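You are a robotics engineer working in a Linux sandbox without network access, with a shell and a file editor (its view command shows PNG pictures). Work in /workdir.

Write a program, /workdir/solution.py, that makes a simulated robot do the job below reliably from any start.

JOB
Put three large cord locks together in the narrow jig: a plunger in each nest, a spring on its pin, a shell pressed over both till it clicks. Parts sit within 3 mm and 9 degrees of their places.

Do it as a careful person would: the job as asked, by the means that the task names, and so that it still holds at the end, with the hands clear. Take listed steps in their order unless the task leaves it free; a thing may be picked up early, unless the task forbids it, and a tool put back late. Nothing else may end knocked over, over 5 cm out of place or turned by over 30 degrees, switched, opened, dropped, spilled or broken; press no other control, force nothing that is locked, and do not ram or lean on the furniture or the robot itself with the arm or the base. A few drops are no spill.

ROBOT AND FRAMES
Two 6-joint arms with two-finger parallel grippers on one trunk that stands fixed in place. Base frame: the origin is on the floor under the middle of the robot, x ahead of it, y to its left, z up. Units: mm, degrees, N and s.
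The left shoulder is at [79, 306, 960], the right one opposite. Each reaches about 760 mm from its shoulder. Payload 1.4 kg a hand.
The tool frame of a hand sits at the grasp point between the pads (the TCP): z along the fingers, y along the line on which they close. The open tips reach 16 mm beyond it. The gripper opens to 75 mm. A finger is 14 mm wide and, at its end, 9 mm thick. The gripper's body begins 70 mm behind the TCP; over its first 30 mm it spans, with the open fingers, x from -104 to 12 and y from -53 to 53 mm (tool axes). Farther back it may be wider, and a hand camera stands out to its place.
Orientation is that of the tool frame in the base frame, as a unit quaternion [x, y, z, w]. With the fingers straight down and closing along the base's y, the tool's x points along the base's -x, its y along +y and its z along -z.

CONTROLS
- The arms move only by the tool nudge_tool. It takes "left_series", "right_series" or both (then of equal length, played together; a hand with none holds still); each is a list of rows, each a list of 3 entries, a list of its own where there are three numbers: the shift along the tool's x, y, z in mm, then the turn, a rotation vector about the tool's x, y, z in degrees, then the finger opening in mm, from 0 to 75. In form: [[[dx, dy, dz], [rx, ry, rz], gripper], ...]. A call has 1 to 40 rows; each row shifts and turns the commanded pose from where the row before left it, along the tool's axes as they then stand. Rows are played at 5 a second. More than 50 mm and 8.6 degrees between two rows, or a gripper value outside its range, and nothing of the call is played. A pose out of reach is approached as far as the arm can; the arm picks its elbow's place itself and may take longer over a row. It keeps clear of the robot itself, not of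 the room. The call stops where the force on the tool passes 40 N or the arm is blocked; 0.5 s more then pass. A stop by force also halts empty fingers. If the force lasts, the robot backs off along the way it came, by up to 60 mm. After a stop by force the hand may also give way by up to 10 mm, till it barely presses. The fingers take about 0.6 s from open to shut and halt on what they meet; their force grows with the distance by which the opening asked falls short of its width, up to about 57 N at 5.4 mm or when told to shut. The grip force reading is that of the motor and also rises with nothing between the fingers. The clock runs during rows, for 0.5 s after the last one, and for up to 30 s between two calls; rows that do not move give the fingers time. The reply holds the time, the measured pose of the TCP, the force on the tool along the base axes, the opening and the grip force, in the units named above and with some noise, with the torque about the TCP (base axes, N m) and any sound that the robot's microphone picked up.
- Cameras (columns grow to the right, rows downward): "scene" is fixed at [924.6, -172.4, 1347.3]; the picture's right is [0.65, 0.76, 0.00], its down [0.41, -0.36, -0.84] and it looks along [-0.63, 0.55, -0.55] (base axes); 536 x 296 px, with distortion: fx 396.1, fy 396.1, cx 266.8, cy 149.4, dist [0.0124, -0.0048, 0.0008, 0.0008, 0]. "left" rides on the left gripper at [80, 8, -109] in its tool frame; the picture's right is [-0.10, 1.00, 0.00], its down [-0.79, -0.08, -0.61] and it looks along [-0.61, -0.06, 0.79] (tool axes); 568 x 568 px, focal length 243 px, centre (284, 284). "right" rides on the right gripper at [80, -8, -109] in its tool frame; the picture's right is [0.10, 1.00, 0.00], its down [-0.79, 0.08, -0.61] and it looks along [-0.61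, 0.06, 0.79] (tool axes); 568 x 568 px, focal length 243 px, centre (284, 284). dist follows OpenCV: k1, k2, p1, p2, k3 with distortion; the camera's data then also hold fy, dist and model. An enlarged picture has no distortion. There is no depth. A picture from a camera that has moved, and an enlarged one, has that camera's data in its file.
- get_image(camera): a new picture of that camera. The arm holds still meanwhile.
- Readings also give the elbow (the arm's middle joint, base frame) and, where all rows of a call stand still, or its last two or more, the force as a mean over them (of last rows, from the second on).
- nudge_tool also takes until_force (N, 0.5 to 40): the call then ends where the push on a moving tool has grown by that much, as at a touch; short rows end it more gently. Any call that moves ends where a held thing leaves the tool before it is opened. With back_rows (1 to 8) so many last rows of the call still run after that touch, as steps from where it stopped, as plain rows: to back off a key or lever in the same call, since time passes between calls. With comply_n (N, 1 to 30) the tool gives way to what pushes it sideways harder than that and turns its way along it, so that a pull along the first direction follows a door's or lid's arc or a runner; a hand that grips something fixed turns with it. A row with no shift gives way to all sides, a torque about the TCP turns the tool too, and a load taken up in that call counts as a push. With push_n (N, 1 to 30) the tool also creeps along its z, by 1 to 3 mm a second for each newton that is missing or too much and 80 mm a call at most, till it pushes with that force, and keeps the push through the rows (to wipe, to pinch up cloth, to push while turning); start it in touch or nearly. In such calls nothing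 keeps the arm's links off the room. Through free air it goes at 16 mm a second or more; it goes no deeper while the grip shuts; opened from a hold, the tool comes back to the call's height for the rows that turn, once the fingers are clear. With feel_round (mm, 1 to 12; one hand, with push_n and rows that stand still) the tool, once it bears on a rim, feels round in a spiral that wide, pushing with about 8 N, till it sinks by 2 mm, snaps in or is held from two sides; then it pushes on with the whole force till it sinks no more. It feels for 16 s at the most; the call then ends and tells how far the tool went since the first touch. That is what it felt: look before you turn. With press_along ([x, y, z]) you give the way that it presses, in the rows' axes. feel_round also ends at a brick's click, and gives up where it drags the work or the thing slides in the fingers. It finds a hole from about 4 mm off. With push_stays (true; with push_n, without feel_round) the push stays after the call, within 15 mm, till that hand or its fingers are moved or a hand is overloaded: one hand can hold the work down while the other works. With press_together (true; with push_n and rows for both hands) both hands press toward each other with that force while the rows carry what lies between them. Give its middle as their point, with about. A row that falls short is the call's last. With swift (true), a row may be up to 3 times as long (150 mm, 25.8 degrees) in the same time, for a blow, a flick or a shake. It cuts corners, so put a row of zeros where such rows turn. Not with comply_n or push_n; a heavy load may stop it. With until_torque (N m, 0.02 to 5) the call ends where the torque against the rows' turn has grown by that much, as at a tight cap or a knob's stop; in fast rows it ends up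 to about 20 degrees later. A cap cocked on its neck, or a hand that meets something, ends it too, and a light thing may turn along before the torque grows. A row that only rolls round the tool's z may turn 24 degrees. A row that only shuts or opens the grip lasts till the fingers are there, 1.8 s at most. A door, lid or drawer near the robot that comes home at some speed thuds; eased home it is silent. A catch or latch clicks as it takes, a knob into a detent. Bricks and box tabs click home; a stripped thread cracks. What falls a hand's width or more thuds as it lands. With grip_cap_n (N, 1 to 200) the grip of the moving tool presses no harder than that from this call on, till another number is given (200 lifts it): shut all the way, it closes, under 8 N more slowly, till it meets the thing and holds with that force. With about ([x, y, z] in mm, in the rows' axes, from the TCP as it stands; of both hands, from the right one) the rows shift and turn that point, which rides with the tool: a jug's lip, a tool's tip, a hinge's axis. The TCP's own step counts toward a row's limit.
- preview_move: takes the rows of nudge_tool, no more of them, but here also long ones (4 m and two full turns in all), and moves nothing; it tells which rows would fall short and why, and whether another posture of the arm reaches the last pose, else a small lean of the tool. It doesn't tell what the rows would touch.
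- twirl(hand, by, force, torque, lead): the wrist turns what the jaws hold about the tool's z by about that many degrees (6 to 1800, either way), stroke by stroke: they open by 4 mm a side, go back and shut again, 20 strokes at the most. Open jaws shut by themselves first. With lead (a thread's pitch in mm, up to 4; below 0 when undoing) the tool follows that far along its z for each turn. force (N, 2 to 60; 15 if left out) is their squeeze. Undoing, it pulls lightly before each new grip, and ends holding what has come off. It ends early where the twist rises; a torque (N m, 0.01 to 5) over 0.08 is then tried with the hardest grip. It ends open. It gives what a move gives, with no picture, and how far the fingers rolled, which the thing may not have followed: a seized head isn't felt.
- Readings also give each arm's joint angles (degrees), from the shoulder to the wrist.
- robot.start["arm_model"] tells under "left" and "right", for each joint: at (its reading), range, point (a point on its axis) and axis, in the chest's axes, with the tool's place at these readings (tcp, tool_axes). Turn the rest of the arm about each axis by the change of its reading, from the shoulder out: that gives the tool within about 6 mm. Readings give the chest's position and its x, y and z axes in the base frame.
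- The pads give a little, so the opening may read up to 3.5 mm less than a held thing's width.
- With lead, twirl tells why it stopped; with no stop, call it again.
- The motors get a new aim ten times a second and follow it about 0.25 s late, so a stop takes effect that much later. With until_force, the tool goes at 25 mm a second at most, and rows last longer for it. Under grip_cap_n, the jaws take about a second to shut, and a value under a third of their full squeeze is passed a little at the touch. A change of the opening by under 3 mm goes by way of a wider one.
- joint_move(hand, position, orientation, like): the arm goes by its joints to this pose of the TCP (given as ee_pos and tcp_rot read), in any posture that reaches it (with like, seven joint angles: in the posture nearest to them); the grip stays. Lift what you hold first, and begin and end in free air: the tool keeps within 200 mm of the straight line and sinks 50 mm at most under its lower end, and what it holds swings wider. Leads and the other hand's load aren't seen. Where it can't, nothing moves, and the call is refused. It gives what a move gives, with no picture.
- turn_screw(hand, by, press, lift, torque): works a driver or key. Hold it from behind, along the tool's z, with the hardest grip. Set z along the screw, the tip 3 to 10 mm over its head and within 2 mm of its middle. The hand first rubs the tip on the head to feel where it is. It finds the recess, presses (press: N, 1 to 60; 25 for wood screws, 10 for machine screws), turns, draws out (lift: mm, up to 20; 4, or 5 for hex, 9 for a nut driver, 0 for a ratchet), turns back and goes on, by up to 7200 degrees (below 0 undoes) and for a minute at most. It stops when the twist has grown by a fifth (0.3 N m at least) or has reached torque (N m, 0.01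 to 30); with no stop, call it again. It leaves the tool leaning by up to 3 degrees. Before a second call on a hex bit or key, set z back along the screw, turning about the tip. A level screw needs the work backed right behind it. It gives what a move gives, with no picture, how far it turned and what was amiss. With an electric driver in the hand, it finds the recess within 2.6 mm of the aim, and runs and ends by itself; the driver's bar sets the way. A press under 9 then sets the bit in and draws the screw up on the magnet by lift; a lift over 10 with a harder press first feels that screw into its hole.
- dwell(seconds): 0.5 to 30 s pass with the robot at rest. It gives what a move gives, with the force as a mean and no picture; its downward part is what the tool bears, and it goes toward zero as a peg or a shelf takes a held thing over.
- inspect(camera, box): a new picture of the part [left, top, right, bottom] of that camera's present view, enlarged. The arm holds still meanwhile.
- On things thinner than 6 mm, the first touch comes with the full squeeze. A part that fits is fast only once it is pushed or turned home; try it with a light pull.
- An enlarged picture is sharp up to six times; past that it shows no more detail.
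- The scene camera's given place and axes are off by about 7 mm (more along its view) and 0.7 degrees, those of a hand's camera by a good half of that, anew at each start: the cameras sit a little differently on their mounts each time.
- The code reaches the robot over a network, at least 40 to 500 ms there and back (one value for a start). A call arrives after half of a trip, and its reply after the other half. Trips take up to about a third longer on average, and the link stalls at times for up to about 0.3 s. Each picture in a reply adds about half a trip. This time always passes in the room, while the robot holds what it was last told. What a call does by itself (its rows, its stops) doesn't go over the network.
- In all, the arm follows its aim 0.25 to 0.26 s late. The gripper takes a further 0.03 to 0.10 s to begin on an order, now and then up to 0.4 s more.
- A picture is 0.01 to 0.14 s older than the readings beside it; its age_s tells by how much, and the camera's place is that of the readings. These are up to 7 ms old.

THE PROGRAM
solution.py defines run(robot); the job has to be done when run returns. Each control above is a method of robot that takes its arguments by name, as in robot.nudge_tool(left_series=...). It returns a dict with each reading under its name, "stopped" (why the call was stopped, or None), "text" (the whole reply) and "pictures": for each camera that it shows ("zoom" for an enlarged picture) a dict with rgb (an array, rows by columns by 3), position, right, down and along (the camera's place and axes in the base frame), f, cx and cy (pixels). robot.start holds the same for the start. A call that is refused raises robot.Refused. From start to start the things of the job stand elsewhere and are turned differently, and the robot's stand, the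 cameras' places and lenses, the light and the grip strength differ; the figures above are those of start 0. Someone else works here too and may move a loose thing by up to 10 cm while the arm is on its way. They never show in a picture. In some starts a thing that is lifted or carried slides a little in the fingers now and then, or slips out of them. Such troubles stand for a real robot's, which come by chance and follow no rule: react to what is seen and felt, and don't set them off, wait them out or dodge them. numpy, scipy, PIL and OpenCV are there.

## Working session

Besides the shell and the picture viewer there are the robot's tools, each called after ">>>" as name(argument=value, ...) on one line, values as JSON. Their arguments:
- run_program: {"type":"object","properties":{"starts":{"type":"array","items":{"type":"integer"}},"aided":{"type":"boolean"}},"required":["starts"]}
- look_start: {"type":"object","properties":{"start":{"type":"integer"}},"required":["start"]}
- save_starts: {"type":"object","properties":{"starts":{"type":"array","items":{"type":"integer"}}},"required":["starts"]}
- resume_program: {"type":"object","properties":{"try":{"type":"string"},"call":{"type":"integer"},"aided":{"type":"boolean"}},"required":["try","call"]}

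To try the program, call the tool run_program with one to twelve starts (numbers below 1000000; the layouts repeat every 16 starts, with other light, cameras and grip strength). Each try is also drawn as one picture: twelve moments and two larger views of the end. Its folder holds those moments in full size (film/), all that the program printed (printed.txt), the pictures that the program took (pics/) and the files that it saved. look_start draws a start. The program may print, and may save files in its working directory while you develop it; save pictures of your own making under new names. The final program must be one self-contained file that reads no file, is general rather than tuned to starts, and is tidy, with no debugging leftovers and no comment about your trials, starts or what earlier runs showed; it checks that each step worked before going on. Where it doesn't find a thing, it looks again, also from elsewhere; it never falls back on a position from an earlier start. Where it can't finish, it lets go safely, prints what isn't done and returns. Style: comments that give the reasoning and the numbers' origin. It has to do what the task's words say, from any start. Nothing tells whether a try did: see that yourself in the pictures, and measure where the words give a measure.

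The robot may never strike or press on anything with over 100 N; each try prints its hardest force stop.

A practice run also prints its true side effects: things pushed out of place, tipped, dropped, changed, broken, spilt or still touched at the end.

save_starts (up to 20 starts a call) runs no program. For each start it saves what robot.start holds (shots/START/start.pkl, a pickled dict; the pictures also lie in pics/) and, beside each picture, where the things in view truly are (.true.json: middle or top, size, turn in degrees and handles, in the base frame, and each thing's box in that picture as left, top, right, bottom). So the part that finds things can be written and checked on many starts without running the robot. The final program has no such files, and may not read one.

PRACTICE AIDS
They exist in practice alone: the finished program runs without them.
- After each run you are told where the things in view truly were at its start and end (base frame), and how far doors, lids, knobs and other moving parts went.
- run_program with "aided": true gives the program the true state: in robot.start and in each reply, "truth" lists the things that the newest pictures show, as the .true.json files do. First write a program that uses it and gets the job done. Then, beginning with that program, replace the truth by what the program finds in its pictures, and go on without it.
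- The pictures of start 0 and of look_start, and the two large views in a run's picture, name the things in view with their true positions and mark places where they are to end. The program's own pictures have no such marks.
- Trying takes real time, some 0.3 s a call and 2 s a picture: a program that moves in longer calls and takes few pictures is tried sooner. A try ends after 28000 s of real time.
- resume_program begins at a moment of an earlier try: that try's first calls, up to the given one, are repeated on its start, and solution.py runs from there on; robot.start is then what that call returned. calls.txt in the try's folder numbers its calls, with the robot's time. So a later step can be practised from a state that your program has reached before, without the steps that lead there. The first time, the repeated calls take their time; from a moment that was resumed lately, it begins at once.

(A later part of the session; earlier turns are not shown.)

```bash
cd /workdir/dev; cat x_rec.py x_exp.py e20.py e25.py lg.sh; cat t69.py t69m.py t60.py env.py t76.py ws.py; wc -l tools.py; ls ../runs; df -h /workdir /tmp | cat
```

```text
# ---- development only: record and replay -----------------------------------
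import pickle as _pk, os as _os, time as _time, traceback as _tb
class Rec:
    """Records all calls, or replays those of the log `old`."""
    def __init__(s, robot, old=None):
        s.r = robot; s.n = 0; s.t = 0; s.live = robot is not None
        s.Refused = robot.Refused if s.live else type('Refused', (Exception,), {})
        if s.live: s.start = robot.start; s.f = open('rec.pkl', 'wb'); _pk.dump(dict(s.start), s.f)
        else: s.f = open(old, 'rb'); s.start = _pk.load(s.f)
    def __getattr__(s, name):
        def call(**k):
            if s.live:
                r = dict(getattr(s.r, name)(**k)); _pk.dump((name, k, r), s.f); s.f.flush()
            else:
                try: nm, ko, r = _pk.load(s.f)
                except EOFError: raise SystemExit('end of log')
                if nm != name or k.get('camera') != ko.get('camera') or set(k) != set(ko): raise SystemExit(f'replay diverged at {s.n + 1}: {name} {list(k)} {k.get("camera")} vs {nm} {list(ko)} {ko.get("camera")}')
                k = ko
            s.n += 1; s.t = r.get('time', s.t); s.last = (name, k, r)
            return r
        return call
def showgap(A, B):
    d = gap(A, B); return f'{d[:3].round(1)} {(d[3:] / DEG).round(1)}'
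def draw(view, bodies, up=1, gamma=0.7, step=5, crop=None):
    im = (255 * (view.rgb / 255.) ** gamma).astype(np.uint8); im = cv2.resize(im, None, fx=up, fy=up, interpolation=cv2.INTER_CUBIC)
    for b in bodies:
        p = b.shape.probe(view, b, bodies, 4, step)
        if not p.n: continue
        s = p.pull(np.zeros(p.n), 1.0)[1]
        for (u, v), k in zip(getattr(p, 'marks', p.uv), np.resize(s, len(getattr(p, 'marks', p.uv)))):
            cv2.circle(im, (int(round(((u + .5) * up - .5) * 8)), int(round(((v + .5) * up - .5) * 8))), 6, (255, 255, 0) if k > .5 else (255, 0, 0), -1, cv2.LINE_AA, 3)
    if crop is not None: im = im[crop[1] * up:crop[3] * up, crop[0] * up:crop[2] * up]
    return im
np.set_printoptions(precision=2, suppress=True, linewidth=220)
import builtins as _b
_logf = []; _R = [None]
def print(*a, **k):
    if not _logf: _logf.append(open('log.txt', 'w'))
    _b.print(*a, **k, file=_logf[0]); _logf[0].flush()
    if a and str(a[0]).startswith(('Setback', 'While', 'Not done', 'All three')):
        import sys; e = sys.exc_info()[1]
        if e is not None and not isinstance(e, Mishap): _b.print(_tb.format_exc(), file=_logf[0]); _b.print('BUG', _tb.format_exc()[-400:])
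        _b.print(f'[{_R[0].n}]', *a)
    if _os.environ.get('ECHO'): _b.print(*a, **k)
def shot(n, views, bodies):
    ims = [draw(v, bodies, step=6) for v in views]; h = max(i.shape[0] for i in ims)
    ims = [cv2.resize(i[:, 120:416] if i.shape[0] < 400 else i, (h, h), interpolation=cv2.INTER_CUBIC) for i in ims]
    im = np.hstack(ims); cv2.putText(im, str(n), (4, 22), 0, .8, (255, 0, 255), 2)
    cv2.imwrite(f'w{n:04d}.jpg', im[..., ::-1])
def _wrap(owner, name, before=None, after=None):
    g = owner if isinstance(owner, dict) else None
    f = g[name] if g else getattr(owner, name)
    def w(*a, **k):
        ctx = before(*a, **k) if before else None
        t0 = _time.process_time(); r = f(*a, **k)
        if after: after(r, ctx, _time.process_time() - t0, *a, **k)
        return r
    if g: g[name] = w
    else: setattr(owner, name, w)
_J = [None]
def _nm(b):
    B = _J[0].bench
    return b.kind.name[:2] if isinstance(b, Part) else 'jig' if b is B.jig else 'brd' if b is B.board else 'fng'
def _jig(T):
    return apply(inv(_J[0].bench.jig.T), T[:3, 3]).round(1)
def _part(p):
    return f'{p.kind.name} {_jig(p.T)} up {p.T[2, :3].round(1)} doubt {p.doubt:.1f} nest {p.nest} home {p.home}'
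def _obs(r, ctx, t, sights, others=(), **k):
    bodies = list(dict.fromkeys(b for _, b, _ in sights)); views = list(dict.fromkeys(v for v, _, _ in sights))
    arm = _J[0].arm
    print('    obs', _R[0].n, ' '.join(_nm(b) + ('o' if v.size[1] > 400 else 's') + ('-' if x is None else f'{x * 100:.0f}') for (v, b, _), x in zip(sights, r)),
          *[f'| {_nm(b)} {showgap(b.local, b.prior)}' for b in bodies if isinstance(b, Part) and (norm(gap(b.local, b.prior)[:3]) > 0.8 or norm(gap(b.local, b.prior)[3:]) > 2 * DEG)],
          *[f'| tool {showgap(a.tool.T, a.tool.prior)}' for a in _J[0].bench.arms if norm(gap(a.tool.T, a.tool.prior)[:3]) > 1.5])
    shot(_R[0].n, sorted(views, key=lambda v: -v.size[1]), bodies)
_wrap(globals(), 'observe', after=_obs)
_wrap(globals(), 'seek_in_plane', after=lambda r, c, t, views, kind, T, frame, *a: print('    seek', kind.name, round(r[0], 2), miss(pose(frame[:3, :3], T[:3, 3]), r[1] @ inv(T) @ pose(frame[:3, :3], T[:3, 3])).round(1), f'cpu {t:.1f}'))
def _spr(r, c, t, view, plunger, others):
    side = unit(np.cross(plunger.T[:3, 2], plunger.T[:3, 3] - view.cam.T[:3, 3])); axis = apply(plunger.T, np.linspace(15.45, 19.64, 9)[:, None] * Z)
    w = view.sample(view.wires(plunger.T).tone[..., 0], view.project(axis + np.array([-1.5, 0, 1.5, -7, -6, 6, 7])[:, None, None] * side)).mean(1) / 100
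    print('    spring?', r, w.round(2))
_wrap(globals(), 'spring_shows', after=_spr)
_wrap(globals(), 'best_order', after=lambda r, c, t, b: print('order', [k.name[:2] + str(n) for k, n in r], f'cpu {t:.0f}'))
_wrap(Bench, 'fix', after=lambda r, c, t, s, arm: print('   fix', _R[0].n, arm.hand, round(r, 2)))
_wrap(Bench, 'survey', after=lambda r, c, t, s: print('survey', _R[0].n, s.jig.T[:3, 3].round(), 'board', _jig(s.board.T), 'leaflet', _jig(s.leaflet.T), f'cpu {t:.0f}'))
_wrap(Bench, 'track', lambda s: (s.board.T, s.leaflet.T), lambda r, c, t, s: [print('   MOVED', n, showgap(b.T, T)) for n, b, T in zip(('board', 'leaflet'), (s.board, s.leaflet), c) if not np.allclose(b.T, T)])
def _note(r, old, t, s, view):
    print('  note', _R[0].n, f'cpu {t:.0f}', 'unsure', s.unsure)
    for p in old:
        if p not in s.parts: print('   gone', _part(p))
    for p in s.parts:
        if p not in old: print('   found', _part(p))
    cv2.imwrite(f'n{_R[0].n:04d}.jpg', draw(view, s.things)[..., ::-1])
_wrap(Bench, 'note', lambda s, v: list(s.parts), _note)
_wrap(Bench, 'review', lambda s, n: print(f'review t={_R[0].t:.0f}'))
_wrap(Bench, 'examine', after=lambda r, c, t, s, nest, arm=None: print('  examine', _R[0].n, nest, [(p.kind.name, p.home, p.clicked, str(miss(s.jig.T @ shift((nest - 1) * NEST_PITCH, 0, p.kind.seat), p.T)[:3].round(1))) for p in s.parts if p.nest == nest]))
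def _gr(g, c, t, s, parts, grudge):
    if g is None: return print('  NO GRASP', s.last.min())
    T = g.part.T @ g.grip
    print(f'  grasp {g.arm.hand} cost {g.cost:.1f} (seat {s.last.min():.1f}) {_jig(g.part.T)} axis {g.axis.round(1)} tilt {np.arccos(-T[2, 2]) / DEG:.0f} rough {g.rough} stroke {g.stroke} cpu {t:.0f}')
_wrap(Planner, 'grasp', after=_gr)
_wrap(Planner, 'target', after=lambda r, c, t, s, arm, part, sc: print(f'  target t={_R[0].t:.0f} final {r[1]} {_jig(r[0])} up {r[0][2, :3].round(1)} tilt {np.arccos(-(r[0] @ inv(part.local))[2, 2]) / DEG:.0f} cpu {t:.0f}'))
_wrap(Job, 'fetch', lambda s, kind, nest: print(f'FETCH {kind.name} {nest} t={_R[0].t:.0f} call {_R[0].n}'))
_wrap(Job, 'confirm', after=lambda r, c, t, s, part: print('  confirm', _R[0].n, _part(r), 'moved', gap(r.T, part.T)[:3].round(1)))
_wrap(Job, 'put_away', lambda s: print('  PUT AWAY'))
_wrap(Arm, 'grip', after=lambda r, c, t, s, o: print('   grip', _R[0].n, round(o, 1), s.width, s.sounds[-1] if s.sounds[-1] != 'None' else ''))
_wrap(Arm, 'bear_down', after=lambda r, c, t, s, a, b: print('   bear', _R[0].n, b, s.force, s.sounds[-1]))
_wrap(Arm, 'slide', after=lambda r, c, t, s, d, p=0: print('   slide', _R[0].n, d.round(1), s.force, s.sounds[-1]))
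_ap = Job.approach
def _approach(s, goal, point, axes, stages, leeway, look):
    arm, key = s.arm, stages[:3][-1][0]
    def lk(stage):
        look(stage); h = stages[stage][0]; A = arm.raked(goal(key), point, h - key) if h > key else goal(h); F = pose(axes(), apply(A, point))
        print(f'   at {h:.1f} miss', miss(F, arm.tool.T @ inv(A) @ F).round(1), f'side {arm.aside(A, point):.1f} F{arm.force[2]:.0f} n{_N[0]}', arm.sounds[-1] if arm.sounds[-1] != 'None' else ''); _N[0] = 0
    _N[0] = 0
    r = _ap(s, goal, point, axes, stages, leeway, lk)
    if not r: print('   BLOCKED')
    return r
Job.approach = _approach
_N = [0]
_wrap(Arm, 'follow', lambda *a, **k: _N.__setitem__(0, _N[0] + 1))
def begin(robot, old=None):
    _R[0] = Rec(robot, old); _J[0] = Job(_R[0]); return _J[0]
def run(robot, old=None):
    job = begin(robot, old); job.work(); job.finish()
    print('END', _R[0].n, _R[0].t); _b.print('calls', _R[0].n, 'time', _R[0].t, 'setbacks', dict(job.setbacks))
class _Enough(BaseException): pass
def limited(job, seconds, setbacks):
    real = Job.advance
    def adv(s):
        if _R[0].t > seconds or sum(s.setbacks.values()) > setbacks: print('LIMIT'); raise _Enough()
        return real(s)
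    Job.advance = adv
    try: job.work()
    except _Enough: pass
    job.finish()
    import resource
    print('END', _R[0].n, _R[0].t); _b.print('calls', _R[0].n, 'time', _R[0].t, 'setbacks', dict(job.setbacks), 'MB', resource.getrusage(0).ru_maxrss // 1024, 'cpu', round(_time.process_time()))
def run(robot, old=None):
    job = begin(robot, old); B = job.bench
    job.advance(); job.advance(); job.order = [(k, 2) for k in KINDS]; spare = []
    for kind in KINDS:
        def hard(p): return 1000 * (p.T[2, 2] < 0.5) + 500 * (_jig(p.T)[1] > 20 and abs(_jig(p.T)[0]) < 110) + min(norm((p.T[:3, 3] - a.chain.points[0])[:2]) for a in B.arms)
        ps = sorted(B.loose(kind), key=hard); spare += [p.T[:3, 3] for p in ps[:-1]]
    real = Bench.loose
    Bench.loose = lambda s, kind: [p for p in real(s, kind) if all(norm(p.T[:3, 3] - x) > 8 for x in spare)] or real(s, kind)
    limited(job, 750, 8)
#!/bin/bash
# usage: lg.sh 019_start0 [width] -> compact log
cat /workdir/runs/$1*/log.txt | sed 's/np.float64//g; s/np.True_/T/g; s/np.False_/F/g; s/\[ */[/g; s/  */ /g; s/-0\. /0 /g; s/-0\.\]/0]/g; s/\([0-9]\)\. /\1 /g; s/\([0-9]\)\.\]/\1]/g; s/ \]/]/g' | cut -c1-${2:-170}
import sys,os,glob,pickle
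run=glob.glob(f'/workdir/runs/{sys.argv[1]}*')[0]; os.makedirs(f'/tmp/rp{sys.argv[1]}',exist_ok=True); os.chdir(f'/tmp/rp{sys.argv[1]}')
exec(open(run+'/solution.py').read(),G:={'__name__':'x'}); globals().update({k:v for k,v in G.items() if k not in('run','print')})
G['shot']=lambda *a:None
H={}; exec(open('/workdir/dev/x_rec.py').read().split('def showgap')[0],H); G['Rec']=H['Rec']
LOG=[]; old=Arm.sync
def sync(s,reading=None):
    tool=s.tool
    if tool.cov is not tool.prior_cov and not s.bent and hasattr(s,'q'):
        after,before=np.linalg.inv(tool.cov),np.linalg.inv(tool.prior_cov)
        LOG.append((s.hand,G['_R'][0].n,s.q,s.travel,s.way.copy(),after-before,after@gap(tool.local,s.read)-before@gap(tool.prior,s.read)))
        if len(LOG)%10==0: pickle.dump(LOG,open(f'/workdir/dev/gp_{sys.argv[1]}.pkl','wb'))
    old(s,reading)
Arm.sync=sync
try: G['run'](None,run+'/rec.pkl')
except SystemExit as e: print(e)
import sys,os,glob,pickle
run=glob.glob(f'/workdir/runs/{sys.argv[1]}*')[0]; os.makedirs(f'/tmp/rp{sys.argv[1]}',exist_ok=True); os.chdir(f'/tmp/rp{sys.argv[1]}')
exec(open(run+'/solution.py').read(),G:={'__name__':'x'}); globals().update({k:v for k,v in G.items() if k not in('run','print')})
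G['shot']=lambda *a:None
H={}; exec(open('/workdir/dev/x_rec.py').read().split('def showgap')[0],H); G['Rec']=H['Rec']
LOG=[]; old=Arm.sync
def sync(s,reading=None):
    tool=s.tool
    if tool.cov is not tool.prior_cov and not s.bent and hasattr(s,'q'):
        after,before=np.linalg.inv(tool.cov),np.linalg.inv(tool.prior_cov)
        LOG.append((s.hand,G['_R'][0].n,s.q,s.travel,s.way.copy(),after-before,after@gap(tool.local,s.read)-before@gap(tool.prior,s.read)))
        if len(LOG)%10==0:
    old(s,reading)
Arm.sync=sync
try: G['run'](None,run+'/rec.pkl')
except SystemExit as e: print(e)
from env import *
def load(run):
    f=open(glob.glob(f'/workdir/runs/{run}*/rec.pkl')[0],'rb'); st=pickle.load(f); L=[]
    try:
        while 1: L.append(pickle.load(f))
    except EOFError: pass
    return st,L
if __name__=='__main__':
  for run,lo,hi in(('019_start0',150,260),('020_start0',150,200),('020_start13',140,180),('021_start13',90,120)):
    st,L=load(run); ch=Chain(st,'left'); print(run)
    ref=None; cmd=None
    for n,(nm,k,r) in enumerate(L,1):
        if nm!='nudge_tool' or 'left_series' not in k: continue
        if cmd is None: cmd=read_pose(st,'left')
        for s,t,g in k['left_series']: cmd=cmd@pose(rot(np.array(t)*DEG),s)
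        T=read_pose(r,'left'); q=ch.inverse(T)[0]; d=ch.inverse(cmd)[0]-q; F=np.array(r['left_ft_force'])
        if F[2]<4: ref=d
        elif lo<=n<=hi:
            J=ch.jacobian(q); print(n,F,'dq',(d-ref)/DEG,'dz',(J[:3]@(d-ref)).round(1),'lever',J[2].round(),'compl',round((J[2]**2/STIFFNESS).sum(),2))
import glob as _g
for _f in sorted(_g.glob('/workdir/dev/p[0-9]*_*.py'))+['/workdir/dev/tools.py']:
    exec(compile(open(_f).read(),_f,'exec'))
import pickle,sys,glob,cv2,numpy as np
run=glob.glob(f'/workdir/runs/{sys.argv[1]}*')[0]; want=[int(x) for x in sys.argv[2:]]
f=open(run+'/rec.pkl','rb'); pickle.load(f); n=0; ims=[]
while n<max(want):
    nm,k,r=pickle.load(f); n+=1
    if n in want:
        im=r['pictures']['zoom']['rgb']; h,w=im.shape[:2]; s=h//4
        im=cv2.resize(im[h//2-s:h//2+s,w//2-s:w//2+s],(480,480),interpolation=cv2.INTER_CUBIC); im=(255*(im/255.)**0.8).astype(np.uint8); cv2.putText(im,str(n),(4,22),0,.8,(255,0,255),2); ims.append(im[...,::-1])
while len(ims)%4: ims.append(ims[0]*0)
cv2.imwrite('/workdir/pics/m.png',np.vstack([np.hstack(ims[i:i+4]) for i in range(0,len(ims),4)]))
import sys,glob,cv2,numpy as np
run=glob.glob(f'/workdir/runs/{sys.argv[1]}*')[0]; fs=sorted(glob.glob(run+'/w*.jpg'))
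want=[int(x) for x in sys.argv[2:]]
if len(want)==1 and want[0]<0: fs=fs[want[0]:]
else: fs=[f for f in fs if int(f[-8:-4]) in want]
ims=[cv2.resize(cv2.imread(f),(760,380),interpolation=cv2.INTER_AREA) for f in fs]
if len(ims)%2: ims.append(ims[0]*0)
cv2.imwrite('/workdir/pics/m.png',np.vstack([np.hstack(ims[i:i+2]) for i in range(0,len(ims),2)]))
105 tools.py
002_start0
003_start16
004_start0
005_start6
006_start0
007_start0
008_start0
008_start32
009_start0
010_start0
011_start1
011_start7
012_start0
012_start10
012_start11
012_start12
012_start13
012_start2
012_start3
012_start4
012_start5
012_start6
012_start8
012_start9
013_start14
013_start15
014_start0
015_start0
015_start1
016_start0
016_start1
017_start16
017_start3
018_start19
018_start3
019_start0
019_start1
020_start0
020_start13
021_start13
022_start0
022_start8
023_start8
024_start8
025_start24
025_start8
026_start24
026_start8
027_start5
027_start6
Filesystem      Size  Used Avail Use% Mounted on
/dev/vda        252G  6.1G   76G   8% /
/dev/vda        252G  6.1G   76G   8% /
```

```bash
cd /workdir/dev; ./lg.sh 027_start6 200 | head -230
```

```text
 grip 1 14 14.5 
 grip 4 14 13.8 
survey 11 [578 1 740] board [0.5 -138 0] leaflet [7.4 143.9 0] cpu 14
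order ['pl2', 'sp2', 'sh2', 'pl1', 'sp1', 'sh1', 'pl0', 'sp0', 'sh0'] cpu 1
review t=9
 note 25 cpu 40 unsure set()
 found shell [50.8 -155.3 23] up [-0.1 0 1] doubt 0.0 nest None home False
 found plunger [184.5 -99 11.4] up [0 0 1] doubt 0.0 nest None home False
 found shell [-5.8 -49 14] up [0.1 0 1] doubt 0.0 nest None home False
 found plunger [-44.3 -188 20.4] up [0 0 1] doubt 0.0 nest None home False
 found shell [-77.6 -59.3 6.5] up [0 1 0] doubt 0.0 nest None home False
 found plunger [-180.7 -40.5 11.4] up [0 0 1] doubt 0.0 nest None home False
 found plunger [-228.4 -319.5 15.4] up [-1 0 0] doubt 0.9 nest None home False
 found spring [-77.3 -172.1 17.4] up [0 0 1] doubt 0.0 nest None home False
 found spring [-117.8 -287.4 8.4] up [0 0 1] doubt 0.0 nest None home False
 found spring [-148.5 -64.2 8.4] up [0 0 1] doubt 0.0 nest None home False
 found spring [10.1 -181.5 11.6] up [0 1 0] doubt 0.0 nest None home False
FETCH plunger 2 t=9 call 25
 grasp left cost 34.1 (seat 0.7) [-228.4 -319.5 15.4] axis [0 -1 0] tilt 9 rough True stroke None cpu 29
 fix 27 left 0.95
 fix 29 left 0.0
 obs 33 jigo- brdo- fngs-
Setback: the plunger does not lie where it was seen
review t=76
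 note 49 cpu 34 unsure set()
FETCH plunger 2 t=84 call 49
 grasp left cost 4.5 (seat 1.4) [-180.7 -40.5 11.4] axis [0 1 0] tilt 48 rough False stroke None cpu 0
 fix 51 left 0.93
 obs 55 jigo85 brdo- fngs99
 obs 55 plo84 pls95
 confirm 55 plunger [-180.5 -40.4 11.5] up [0 0 1] doubt 0.6 nest None home False moved [0.2 -0.1 0.1]
 grasp left cost 4.9 (seat 1.4) [-180.5 -40.4 11.5] axis [0 1 0] tilt 48 rough False stroke None cpu 0
 obs 58 jigo- brdo- fngs98 pls94 plo86
 at 18.1 miss [-1.6 1.9 -1.4 0.9 -0.1 0.9] side -0.4 F1 n1 
 obs 61 jigo- brdo- fngs100 pls97 plo86
 at 0.0 miss [0.7 2.1 0.3 0 -0.2 2.1] side -0.7 F2 n1 
 BLOCKED
 obs 65 jigo- brdo- fngs99 pls90 plo84
 at 18.1 miss [-0.1 -0.1 -0.3 0.2 -0.2 -0.1] side -0.2 F2 n1 
 obs 68 jigo- brdo- fngs100 pls99 plo88
 at 0.0 miss [-0.5 1.4 -0.2 -0.3 -0.3 0.4] side -0.2 F1 n1 
 grip 69 0 5.0 
 obs 72 jigo- brdo- fngs100 pls100 plo72
 target t=145 final True [68.5 0 28.8] up [0 0 1] tilt 48 cpu 0
 fix 75 left 0.93
 obs 77 jigo90 fngs93 pls98 plo90
 obs 80 jigo85 fngs85 pls100 plo94
 at 10.0 miss [1 1.7 2.1 1.4 -0.4 0.4] side 1.4 F2 n1 
 obs 86 jigo89 fngs87 pls99 plo96
 at 10.0 miss [0.6 0.9 -0.8 0.7 1.2 -0.2] side 0.7 F1 n4 
 obs 89 jigo87 fngs78 pls97 plo94
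 at 10.0 miss [0 0.1 0.2 1.1 0 -0.2] side 0.1 F2 n1 
 obs 92 jigo88 fngs77 pls97 plo91
 at 1.0 miss [1.9 0.3 2.5 1.1 -1.2 -0.3] side -0.3 F4 n1 
 grip 93 14.0 14.2 
 obs 96 jigo91 fngs83
 seek shell 0.22 [6.4 -0.3 -8.6 -0.3 -9.4 -5.3] cpu 1.1
 seek plunger 0.96 [-0.5 0.1 -3.9 -0.4 -0.3 0.3] cpu 1.0
 obs 96 jigo91 fngs83 plo95 pls97
 examine 96 2 [('plunger', True, False, '[-0.5 0.1 0.1]')]
FETCH spring 2 t=185 call 96
 grasp right cost 30.3 (seat 0.6) [10.1 -181.5 11.6] axis [1 0 0] tilt 51 rough True stroke None cpu 21
 fix 100 right 0.97
 fix 102 right 0.97
 obs 106 jigo- brdo92 fngs97
Setback: the spring does not lie where it was seen
review t=238
 note 122 cpu 32 unsure set()
 found spring [-12.1 -181.4 11.6] up [0 1 0] doubt 0.0 nest None home False
FETCH spring 2 t=243 call 122
 grasp left cost 33.8 (seat 0.6) [-12.1 -181.4 11.6] axis [1 0 0] tilt 24 rough True stroke None cpu 20
 fix 125 left 0.92
 obs 129 jigo- brdo85 fngs83
Setback: the spring does not lie where it was seen
review t=290
 note 145 cpu 29 unsure set()
FETCH spring 2 t=299 call 145
 grasp right cost 1.2 (seat 0.6) [-148.5 -64.2 8.4] axis [0.3 0.9 0] tilt 45 rough False stroke None cpu 1
 fix 147 right 0.95
 obs 151 jigo91 brdo88 fngs90
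 obs 151 spo100 sps99 | sp [1 -0.3 -0.3] [0 0 0]
 confirm 151 spring [-149.4 -63.8 8.1] up [0 0 1] doubt 0.0 nest None home False moved [-0.4 0.9 -0.3]
 grasp right cost 1.2 (seat 0.6) [-149.4 -63.8 8.1] axis [0 1 0] tilt 45 rough False stroke None cpu 0
 fix 153 right 0.96
 obs 156 jigo89 brdo77 fngs92 sps100 spo95
 at 14.6 miss [0.8 -2 0.5 0.3 0.3 -1.2] side -1.0 F2 n1 
 obs 159 jigo92 brdo75 fngs95 sps98 spo98
 at 0.0 miss [-0.1 -1.6 0.1 -0.1 0 -0.9] side -1.1 F2 n1 
 grip 160 0 3.7 
 obs 163 jigo92 brdo66 fngs88 sps100 spo100
 target t=356 final True [68 0.2 40.7] up [0 0 1] tilt 45 cpu 0
 fix 165 right 0.95
 obs 167 jigo86 fngs82 pls99 plo99 sps- spo86
 obs 170 jigo90 fngs64 pls97 plo95 sps- spo74 | tool [-1.7 0 -0.1] [0.2 0 0.1]
 at 12.3 miss [-1.1 -0.2 -1.1 -0.3 0 0.9] side 1.0 F1 n1 
 obs 174 jigo90 fngs63 pls98 plo95 sps82 spo75
 at 12.3 miss [-1.2 -1.1 0.4 -0.5 0.1 0.7] side 0.8 F1 n2 
 obs 177 jigo91 fngs63 pls98 plo96 sps- spo80 | sp [0.7 0 0.7] [0 0 0]
 at 12.3 miss [-0.3 0.2 -1.3 -0.2 0.1 0.7] side 0.3 F1 n1 
 obs 180 jigo90 fngs65 sps- spo77
 at 5.0 miss [0.1 2.9 3.4 0.5 -0.1 0.8] side 0.6 F2 n1 
 BLOCKED
 obs 184 jigo91 fngs63 pls97 plo94 sps- spo75
 at 12.3 miss [-0.8 -1.2 -0.8 -0.5 0.1 0.7] side 0.5 F1 n1 
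 obs 188 jigo90 fngs58 pls98 plo95 sps- spo82
 at 12.3 miss [-0.6 0.5 0.7 -0.2 0 0.7] side 0.7 F0 n2 
 obs 191 jigo90 fngs64 pls99 plo95 sps- spo71
 at 12.3 miss [-0.2 -0.5 -1.6 -0.5 0.1 0.6] side 0.1 F1 n1 
 obs 194 jigo90 fngs63 sps- spo84
 at 5.0 miss [0.4 2.8 3.1 0.6 -0.2 0.6] side 0.3 F3 n1 
 BLOCKED
 obs 198 jigo91 fngs64 pls98 plo96 sps- spo80
 at 12.3 miss [-0.4 -0.8 -1.9 -0.5 0.1 0.6] side 0.2 F1 n1 
 obs 204 jigo91 fngs59 pls96 plo95 sps- spo80
 at 12.3 miss [-0.5 0.3 0.5 -0.1 0.1 0.5] side 0.6 F1 n4 
 obs 208 jigo90 fngs61 pls96 plo95 sps- spo67
 seek spring 0.67 [-1.1 0.1 3.5 0.3 2.6 -0.3] cpu 1.0
 obs 208 jigo90 fngs61 pls96 plo95 sps86 spo82 | sp [1.4 -0.1 1.4] [0.2 0.9 -0.3]
 at 12.3 miss [2.6 1.2 -3.1 -2.7 2.6 0.5] side -2.2 F1 n2 
 obs 213 jigo92 fngs0 pls95 plo95 sps93 spo94 | sp [-1.6 0.1 -1.3] [-0.1 -0.4 0.1]
 at 12.3 miss [-0.2 0.3 1.7 0.6 0.1 -0.3] side 0.2 F1 n3 
 obs 216 jigo92 fngs0 sps91 spo75
 at 5.0 miss [-0.1 3.1 4.8 0.7 0.9 -0.2] side 0.9 F3 n1 
 BLOCKED
 obs 220 jigo93 fngs0 pls98 plo95 sps89 spo68
 seek spring 0.82 [3.5 0 1.1 0.6 -21.8 -0.4] cpu 1.1
 obs 220 jigo93 fngs0 pls99 plo95 sps88 spo81
Setback: the spring has turned in the fingers
 fix 222 right 0.95
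 obs 224 jigo95 fngs90 sps0 spo90 | sp [-2.2 0 -1.6] [-0.1 2.3 0.1]
 target t=449 final False [-5 -270 8.4] up [0 0 1] tilt 29 cpu 13
 fix 226 right 0.94
 obs 228 jigo- brdo- fngs90 sps0 spo100 | sp [-0.1 0 -0.3] [-0.1 2.2 0.1] | tool [1.2 -0.8 -1.4] [0.1 -0.2 0]
 obs 231 jigo- brdo- fngs93 sps99 spo100 | sp [1.5 0 -2.5] [0.1 0.5 0]
 at 5.0 miss [-1.5 0.4 0.2 0.1 0.8 0] side 1.6 F2 n1 
 slide 232 [0 0 -4.9] [-0.4 1.2 5.1] None
 grip 233 12.8 12.8 
 obs 238 jigo- brdo- fngs87
 obs 238 spo100 sps100 | sp [0.1 -0.8 -0.1] [0 0 0]
 confirm 238 spring [-7.2 -267.6 8.3] up [0 0 1] doubt 0.0 nest None home False moved [-0.1 1.3 -1.2]
FETCH spring 2 t=477 call 238
 grasp right cost 1.1 (seat 0.6) [-7.2 -267.6 8.3] axis [0.9 0.5 0] tilt 45 rough False stroke None cpu 0
 fix 240 right 0.91
 obs 244 jigo- brdo88 fngs90
 obs 244 spo100 sps100 | sp [-0.7 1.1 0] [0 0 0]
 confirm 244 spring [-7 -267.6 8.4] up [0 0 1] doubt 0.0 nest None home False moved [0.1 -0.2 0.1]
 grasp right cost 1.1 (seat 0.6) [-7 -267.6 8.4] axis [0.2 1 0] tilt 45 rough False stroke None cpu 0
 fix 246 right 0.96
 obs 249 jigo- brdo94 fngs96 sps100 spo99
 at 14.6 miss [0.5 0.5 1.1 -0.4 0.1 -0.9] side 0.1 F-1 n1 
 obs 252 jigo- brdo90 fngs97 sps100 spo90
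 at 0.0 miss [-0.2 0.4 0.3 -0.6 -0.1 -0.8] side 0.1 F3 n1 
 grip 253 0 3.9 
 obs 256 jigo- brdo94 fngs95 sps100 spo89 | sp [-0.8 0 -0.8] [0 0 0]
 target t=502 final True [68.7 -0.1 40.8] up [0 0 1] tilt 45 cpu 0
 fix 258 right 0.95
 obs 260 jigo89 fngs62 pls99 plo99 sps- spo100
 obs 263 jigo90 fngs55 pls97 plo94 sps- spo63
 seek spring 0.1 [-3.4 -0.1 1.8 -0.3 28.8 0.4] cpu 0.8
 at 12.3 miss [-1.4 -1.2 -0.6 0.5 0.2 -0.1] side 1.0 F1 n1 
 obs 267 jigo90 fngs58 pls98 plo95 sps- spo63
 seek spring 0.77 [3.3 -0.1 2.9 0.3 -15.4 -0.3] cpu 0.7
 obs 267 jigo90 fngs58 pls98 plo95 sps98 spo75
Setback: the spring has turned in the fingers
 fix 269 right 0.97
 obs 271 jigo89 fngs87 sps0 spo91 | sp [-3.3 0.1 -2.3] [-0.2 0.8 0.1]
 target t=527 final False [205 -210 8.4] up [0 0 1] tilt 30 cpu 14
 fix 273 right 1.0
 obs 275 jigo- brdo- fngs77 sps- spo100
 obs 278 jigo- brdo- fngs0 sps- spo100
 at 5.0 miss [-2.5 -1.2 0.9 -0.4 0 -0.1] side 1.2 F1 n1 
 slide 279 [0 0 -5.6] [-0.7 0.2 2.4] None
 grip 280 12.9 12.9 
 obs 285 jigo- brdo- fngs87
 obs 285 spo100 sps100
 confirm 285 spring [201.6 -208.3 8.4] up [0 0 1] doubt 0.0 nest None home False moved [-0.6 2.6 -0.5]
FETCH spring 2 t=556 call 285
 grasp right cost 1.1 (seat 0.6) [201.6 -208.3 8.4] axis [0 1 0] tilt 45 rough False stroke None cpu 0
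 fix 287 right 0.97
 obs 291 jigo- brdo- fngs85
 obs 291 spo100 sps100 | sp [1.9 0 -0.2] [0.1 0 0]
 confirm 291 spring [201.8 -208.2 8.2] up [0 0 1] doubt 0.0 nest None home False moved [0.2 -0.1 -0.2]
 grasp right cost 1.1 (seat 0.6) [201.8 -208.2 8.2] axis [0.5 0.9 0] tilt 45 rough False stroke None cpu 0
 fix 293 right 0.94
 obs 296 jigo- brdo- fngs90 sps100 spo95 | tool [1.1 -0.6 -1.2] [0.1 0.2 0]
 at 14.6 miss [-0.9 0.1 1.8 -0.1 0 0.7] side -1.1 F3 n1 
 obs 300 jigo- brdo- fngs90 sps100 spo95
 at 14.6 miss [0.2 1 -0.2 -0.3 -0.1 0.4] side 0.9 F2 n2 
 obs 303 jigo- brdo- fngs90 sps100 spo100
 at 0.0 miss [0.4 1.5 0.9 0.1 0.3 0] side 0.9 F2 n1 
 grip 304 0 3.4 
 obs 307 jigo- brdo- fngs84 sps- spo92 | sp [-0.7 0 -0.7] [0 0 0]
 target t=585 final True [68.8 0.1 40.8] up [0 0 1] tilt 45 cpu 0
 fix 309 right 0.95
 obs 311 jigo87 fngs67 pls98 plo99 sps- spo100
 obs 314 jigo90 fngs60 pls97 plo95 sps- spo59
 seek spring 0.1 [-8.6 -0.2 4.4 -0.4 49.1 0.9] cpu 1.0
 at 12.3 miss [-0.6 -0.1 -0.5 0.7 0 -0.1] side 0.6 F2 n1 
 obs 318 jigo90 fngs60 pls95 plo95 sps- spo62
 seek spring 0.0 [-9.3 -0.2 -4.9 0.1 -16.6 -0.1] cpu 0.8
 at 12.3 miss [-0.5 0.2 0.4 0 0.2 0] side 0.5 F1 n2 
 obs 321 jigo90 fngs62 pls99 plo95 sps- spo64 | sp [0.8 0 0.8] [0 0 0]
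 seek spring 0.0 [-9.8 0 -7 0.1 -23.4 0] cpu 0.6
 at 12.3 miss [-0.4 -0.3 -1.3 0.2 0.1 -0.1] side 0.3 F2 n1 
 obs 324 jigo90 fngs66 sps- spo73
 at 5.0 miss [0.2 3 2.2 0.8 0 -0.1] side 0.5 F2 n1 
 BLOCKED
 obs 329 jigo90 fngs59 pls99 plo95 sps63 spo67
 seek spring 0.89 [-8.9 0.2 -0.6 0.4 31 -0.5] cpu 1.0
 obs 329 jigo91 fngs59 pls98 plo95 sps83 spo0
Setback: the spring has turned in the fingers
 fix 331 right 0.97
 obs 333 jigo- fngs86 sps73 spo0 | sp [-1.3 0.1 -2.3] [0.1 -2.6 -0.1]
 seek spring 1.0 [9 -0.3 2.3 0.3 5.5 -1.1] cpu 0.8
 obs 333 jigo- fngs86 sps- spo100
 target t=625 final False [100 -270 8.4] up [0 0 1] tilt 77 cpu 11
 fix 336 right 0.18
 obs 338 jigo0 brdo0 fngs95 sps- spo93 | sp [0.2 0 0.9] [0 1.3 0.1] | tool [2.4 0.4 -0.8] [-0.8 -0.1 -0.2]
 obs 341 jigo0 brdo0 fngs90 sps- spo0
 seek spring 0.0 [-7.2 -0.1 -10.7 0.1 48.7 0.2] cpu 0.8
Setback: the spring is not where it should be
 fix 343 right 0.97
 obs 345 jigo- brdo- fngs93 sps- spo100 | sp [-0.5 0 0.5] [0 2.9 0]
 target t=658 final False [-80 -240 2.6] up [-0.9 0.5 0] tilt 9 cpu 0
 fix 348 right 0.96
 obs 350 jigo- brdo90 fngs88 sps100 spo100 | sp [-0.5 0 0.7] [0 2.5 0.1]
 obs 353 jigo- brdo92 fngs83 sps99 spo100
 at 5.0 miss [0.7 -0.4 1.7 -0.8 0.9 0] side -0.7 F2 n1 
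 slide 354 [0 0 -6.3] [-5.5 -1 13.4] None
 grip 355 12.4 12.8 
```

```bash
cd /workdir/dev; python ws.py 027_start6 163 167 170 177 191 213; ./lg.sh 027_start5 200 | head -150
```

```text
 grip 1 14 14.6 
 grip 4 14 14.1 
survey 11 [647 77 740] board [14.7 -112.2 0] leaflet [-30.4 216.9 0] cpu 13
order ['pl2', 'sp2', 'sh2', 'pl1', 'sp1', 'sh1', 'pl0', 'sp0', 'sh0'] cpu 1
review t=10
 note 28 cpu 40 unsure set()
 found shell [70.4 -269.8 14] up [0.1 0 1] doubt 0.0 nest None home False
 found shell [118.9 -259 14] up [0.1 0 1] doubt 0.0 nest None home False
 found shell [-170.3 -172.9 14] up [-0.1 0 1] doubt 0.0 nest None home False
 found plunger [-68 -241.9 11.4] up [0 0 1] doubt 0.0 nest None home False
 found plunger [-124 -207.7 11.4] up [0 0 1] doubt 0.0 nest None home False
 found plunger [-49.5 -80.1 20.4] up [0 0 1] doubt 0.0 nest None home False
 found spring [133.8 -103.3 2.6] up [0 1 0] doubt 0.0 nest None home False
 found spring [-127.2 -157.6 8.4] up [0 0 1] doubt 0.0 nest None home False
 found spring [-224.3 -16.4 8.4] up [0 0 1] doubt 0.3 nest None home False
FETCH plunger 2 t=10 call 28
 grasp left cost 25.8 (seat 4.9) [-49.5 -80.1 20.4] axis [0 -1 0] tilt 51 rough True stroke None cpu 21
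 fix 30 left 0.93
 fix 32 left 0.9
 obs 36 jigo88 brdo85 fngs79
Setback: the plunger does not lie where it was seen
 grip 37 40.0 40.4 
review t=74
 note 56 cpu 33 unsure set()
 found plunger [-49.5 -80.1 20.4] up [0 0 1] doubt 5.0 nest None home False
 fix 58 left 0.87
 note 60 cpu 61 unsure set()
 found spring [92.7 -1.7 19.4] up [0 1 0] doubt 0.0 nest None home False
 fix 62 left 0.95
 note 65 cpu 57 unsure set()
 gone spring [92.7 -1.7 19.4] up [0 1 0] doubt 0.0 nest None home False
 fix 68 right 0.88
 note 70 cpu 13 unsure set()
 fix 72 right 0.93
 note 76 cpu 39 unsure set()
FETCH plunger 2 t=215 call 76
review t=215
 note 94 cpu 31 unsure set()
 fix 96 left 0.94
 note 99 cpu 67 unsure set()
 fix 102 right 0.95
 note 105 cpu 24 unsure set()
 gone spring [-224.3 -16.4 8.4] up [0 0 1] doubt 0.3 nest None home False
 fix 108 left 0.92
 note 110 cpu 19 unsure set()
 fix 113 right 0.93
 note 117 cpu 31 unsure set()
 found spring [123.9 -3.8 2.6] up [0 1 0] doubt 2.1 nest None home False
 fix 120 left 0.91
 note 122 cpu 16 unsure set()
 fix 124 left 0.95
 note 128 cpu 36 unsure set()
 fix 130 left 0.94
 note 131 cpu 2 unsure set()
 gone plunger [-49.5 -80.1 20.4] up [0 0 1] doubt 5.0 nest None home False
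 found plunger [-283 106.1 15.3] up [-1 0 0] doubt 2.9 nest None home False
 NO GRASP inf
Setback: no way was found to take a plunger
review t=521
 note 150 cpu 33 unsure set()
 gone spring [123.9 -3.8 2.6] up [0 1 0] doubt 2.1 nest None home False
 gone plunger [-283 106.1 15.3] up [-1 0 0] doubt 2.9 nest None home False
 found plunger [-49.5 -80.1 20.4] up [0 0 1] doubt 5.0 nest None home False
 found spring [-224.3 -16.4 8.4] up [0 0 1] doubt 0.0 nest None home False
 fix 152 left 0.94
 note 154 cpu 18 unsure set()
 fix 157 right 0.94
 note 159 cpu 14 unsure set()
 fix 161 right 0.88
 note 163 cpu 11 unsure set()
 fix 166 left 0.91
 note 169 cpu 62 unsure set()
FETCH plunger 2 t=638 call 169
review t=638
 note 187 cpu 24 unsure set()
 fix 189 left 0.91
 note 191 cpu 18 unsure {0}
 fix 193 left 0.94
 obs 195 jigo86 fngs99 | tool [-1.1 0.5 -1.4] [0.2 -0.5 -0.1]
 seek shell 0.0 [4.3 -0.1 -7.6 0.5 -5.8 2] cpu 1.2
 seek plunger 0.0 [-0.6 -0.1 -8.3 0 -13.2 0.5] cpu 1.2
 examine 195 0 []
FETCH plunger 2 t=730 call 195
review t=730
 note 213 cpu 30 unsure set()
 fix 215 left 0.88
 note 217 cpu 66 unsure {2}
 found spring [-42.2 -163.4 11.7] up [0 1 0] doubt 0.8 nest None home False
LIMIT
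Not done: the plunger of nest 3.
Not done: the spring of nest 3.
Not done: the shell of nest 3.
END 219 815.1
```

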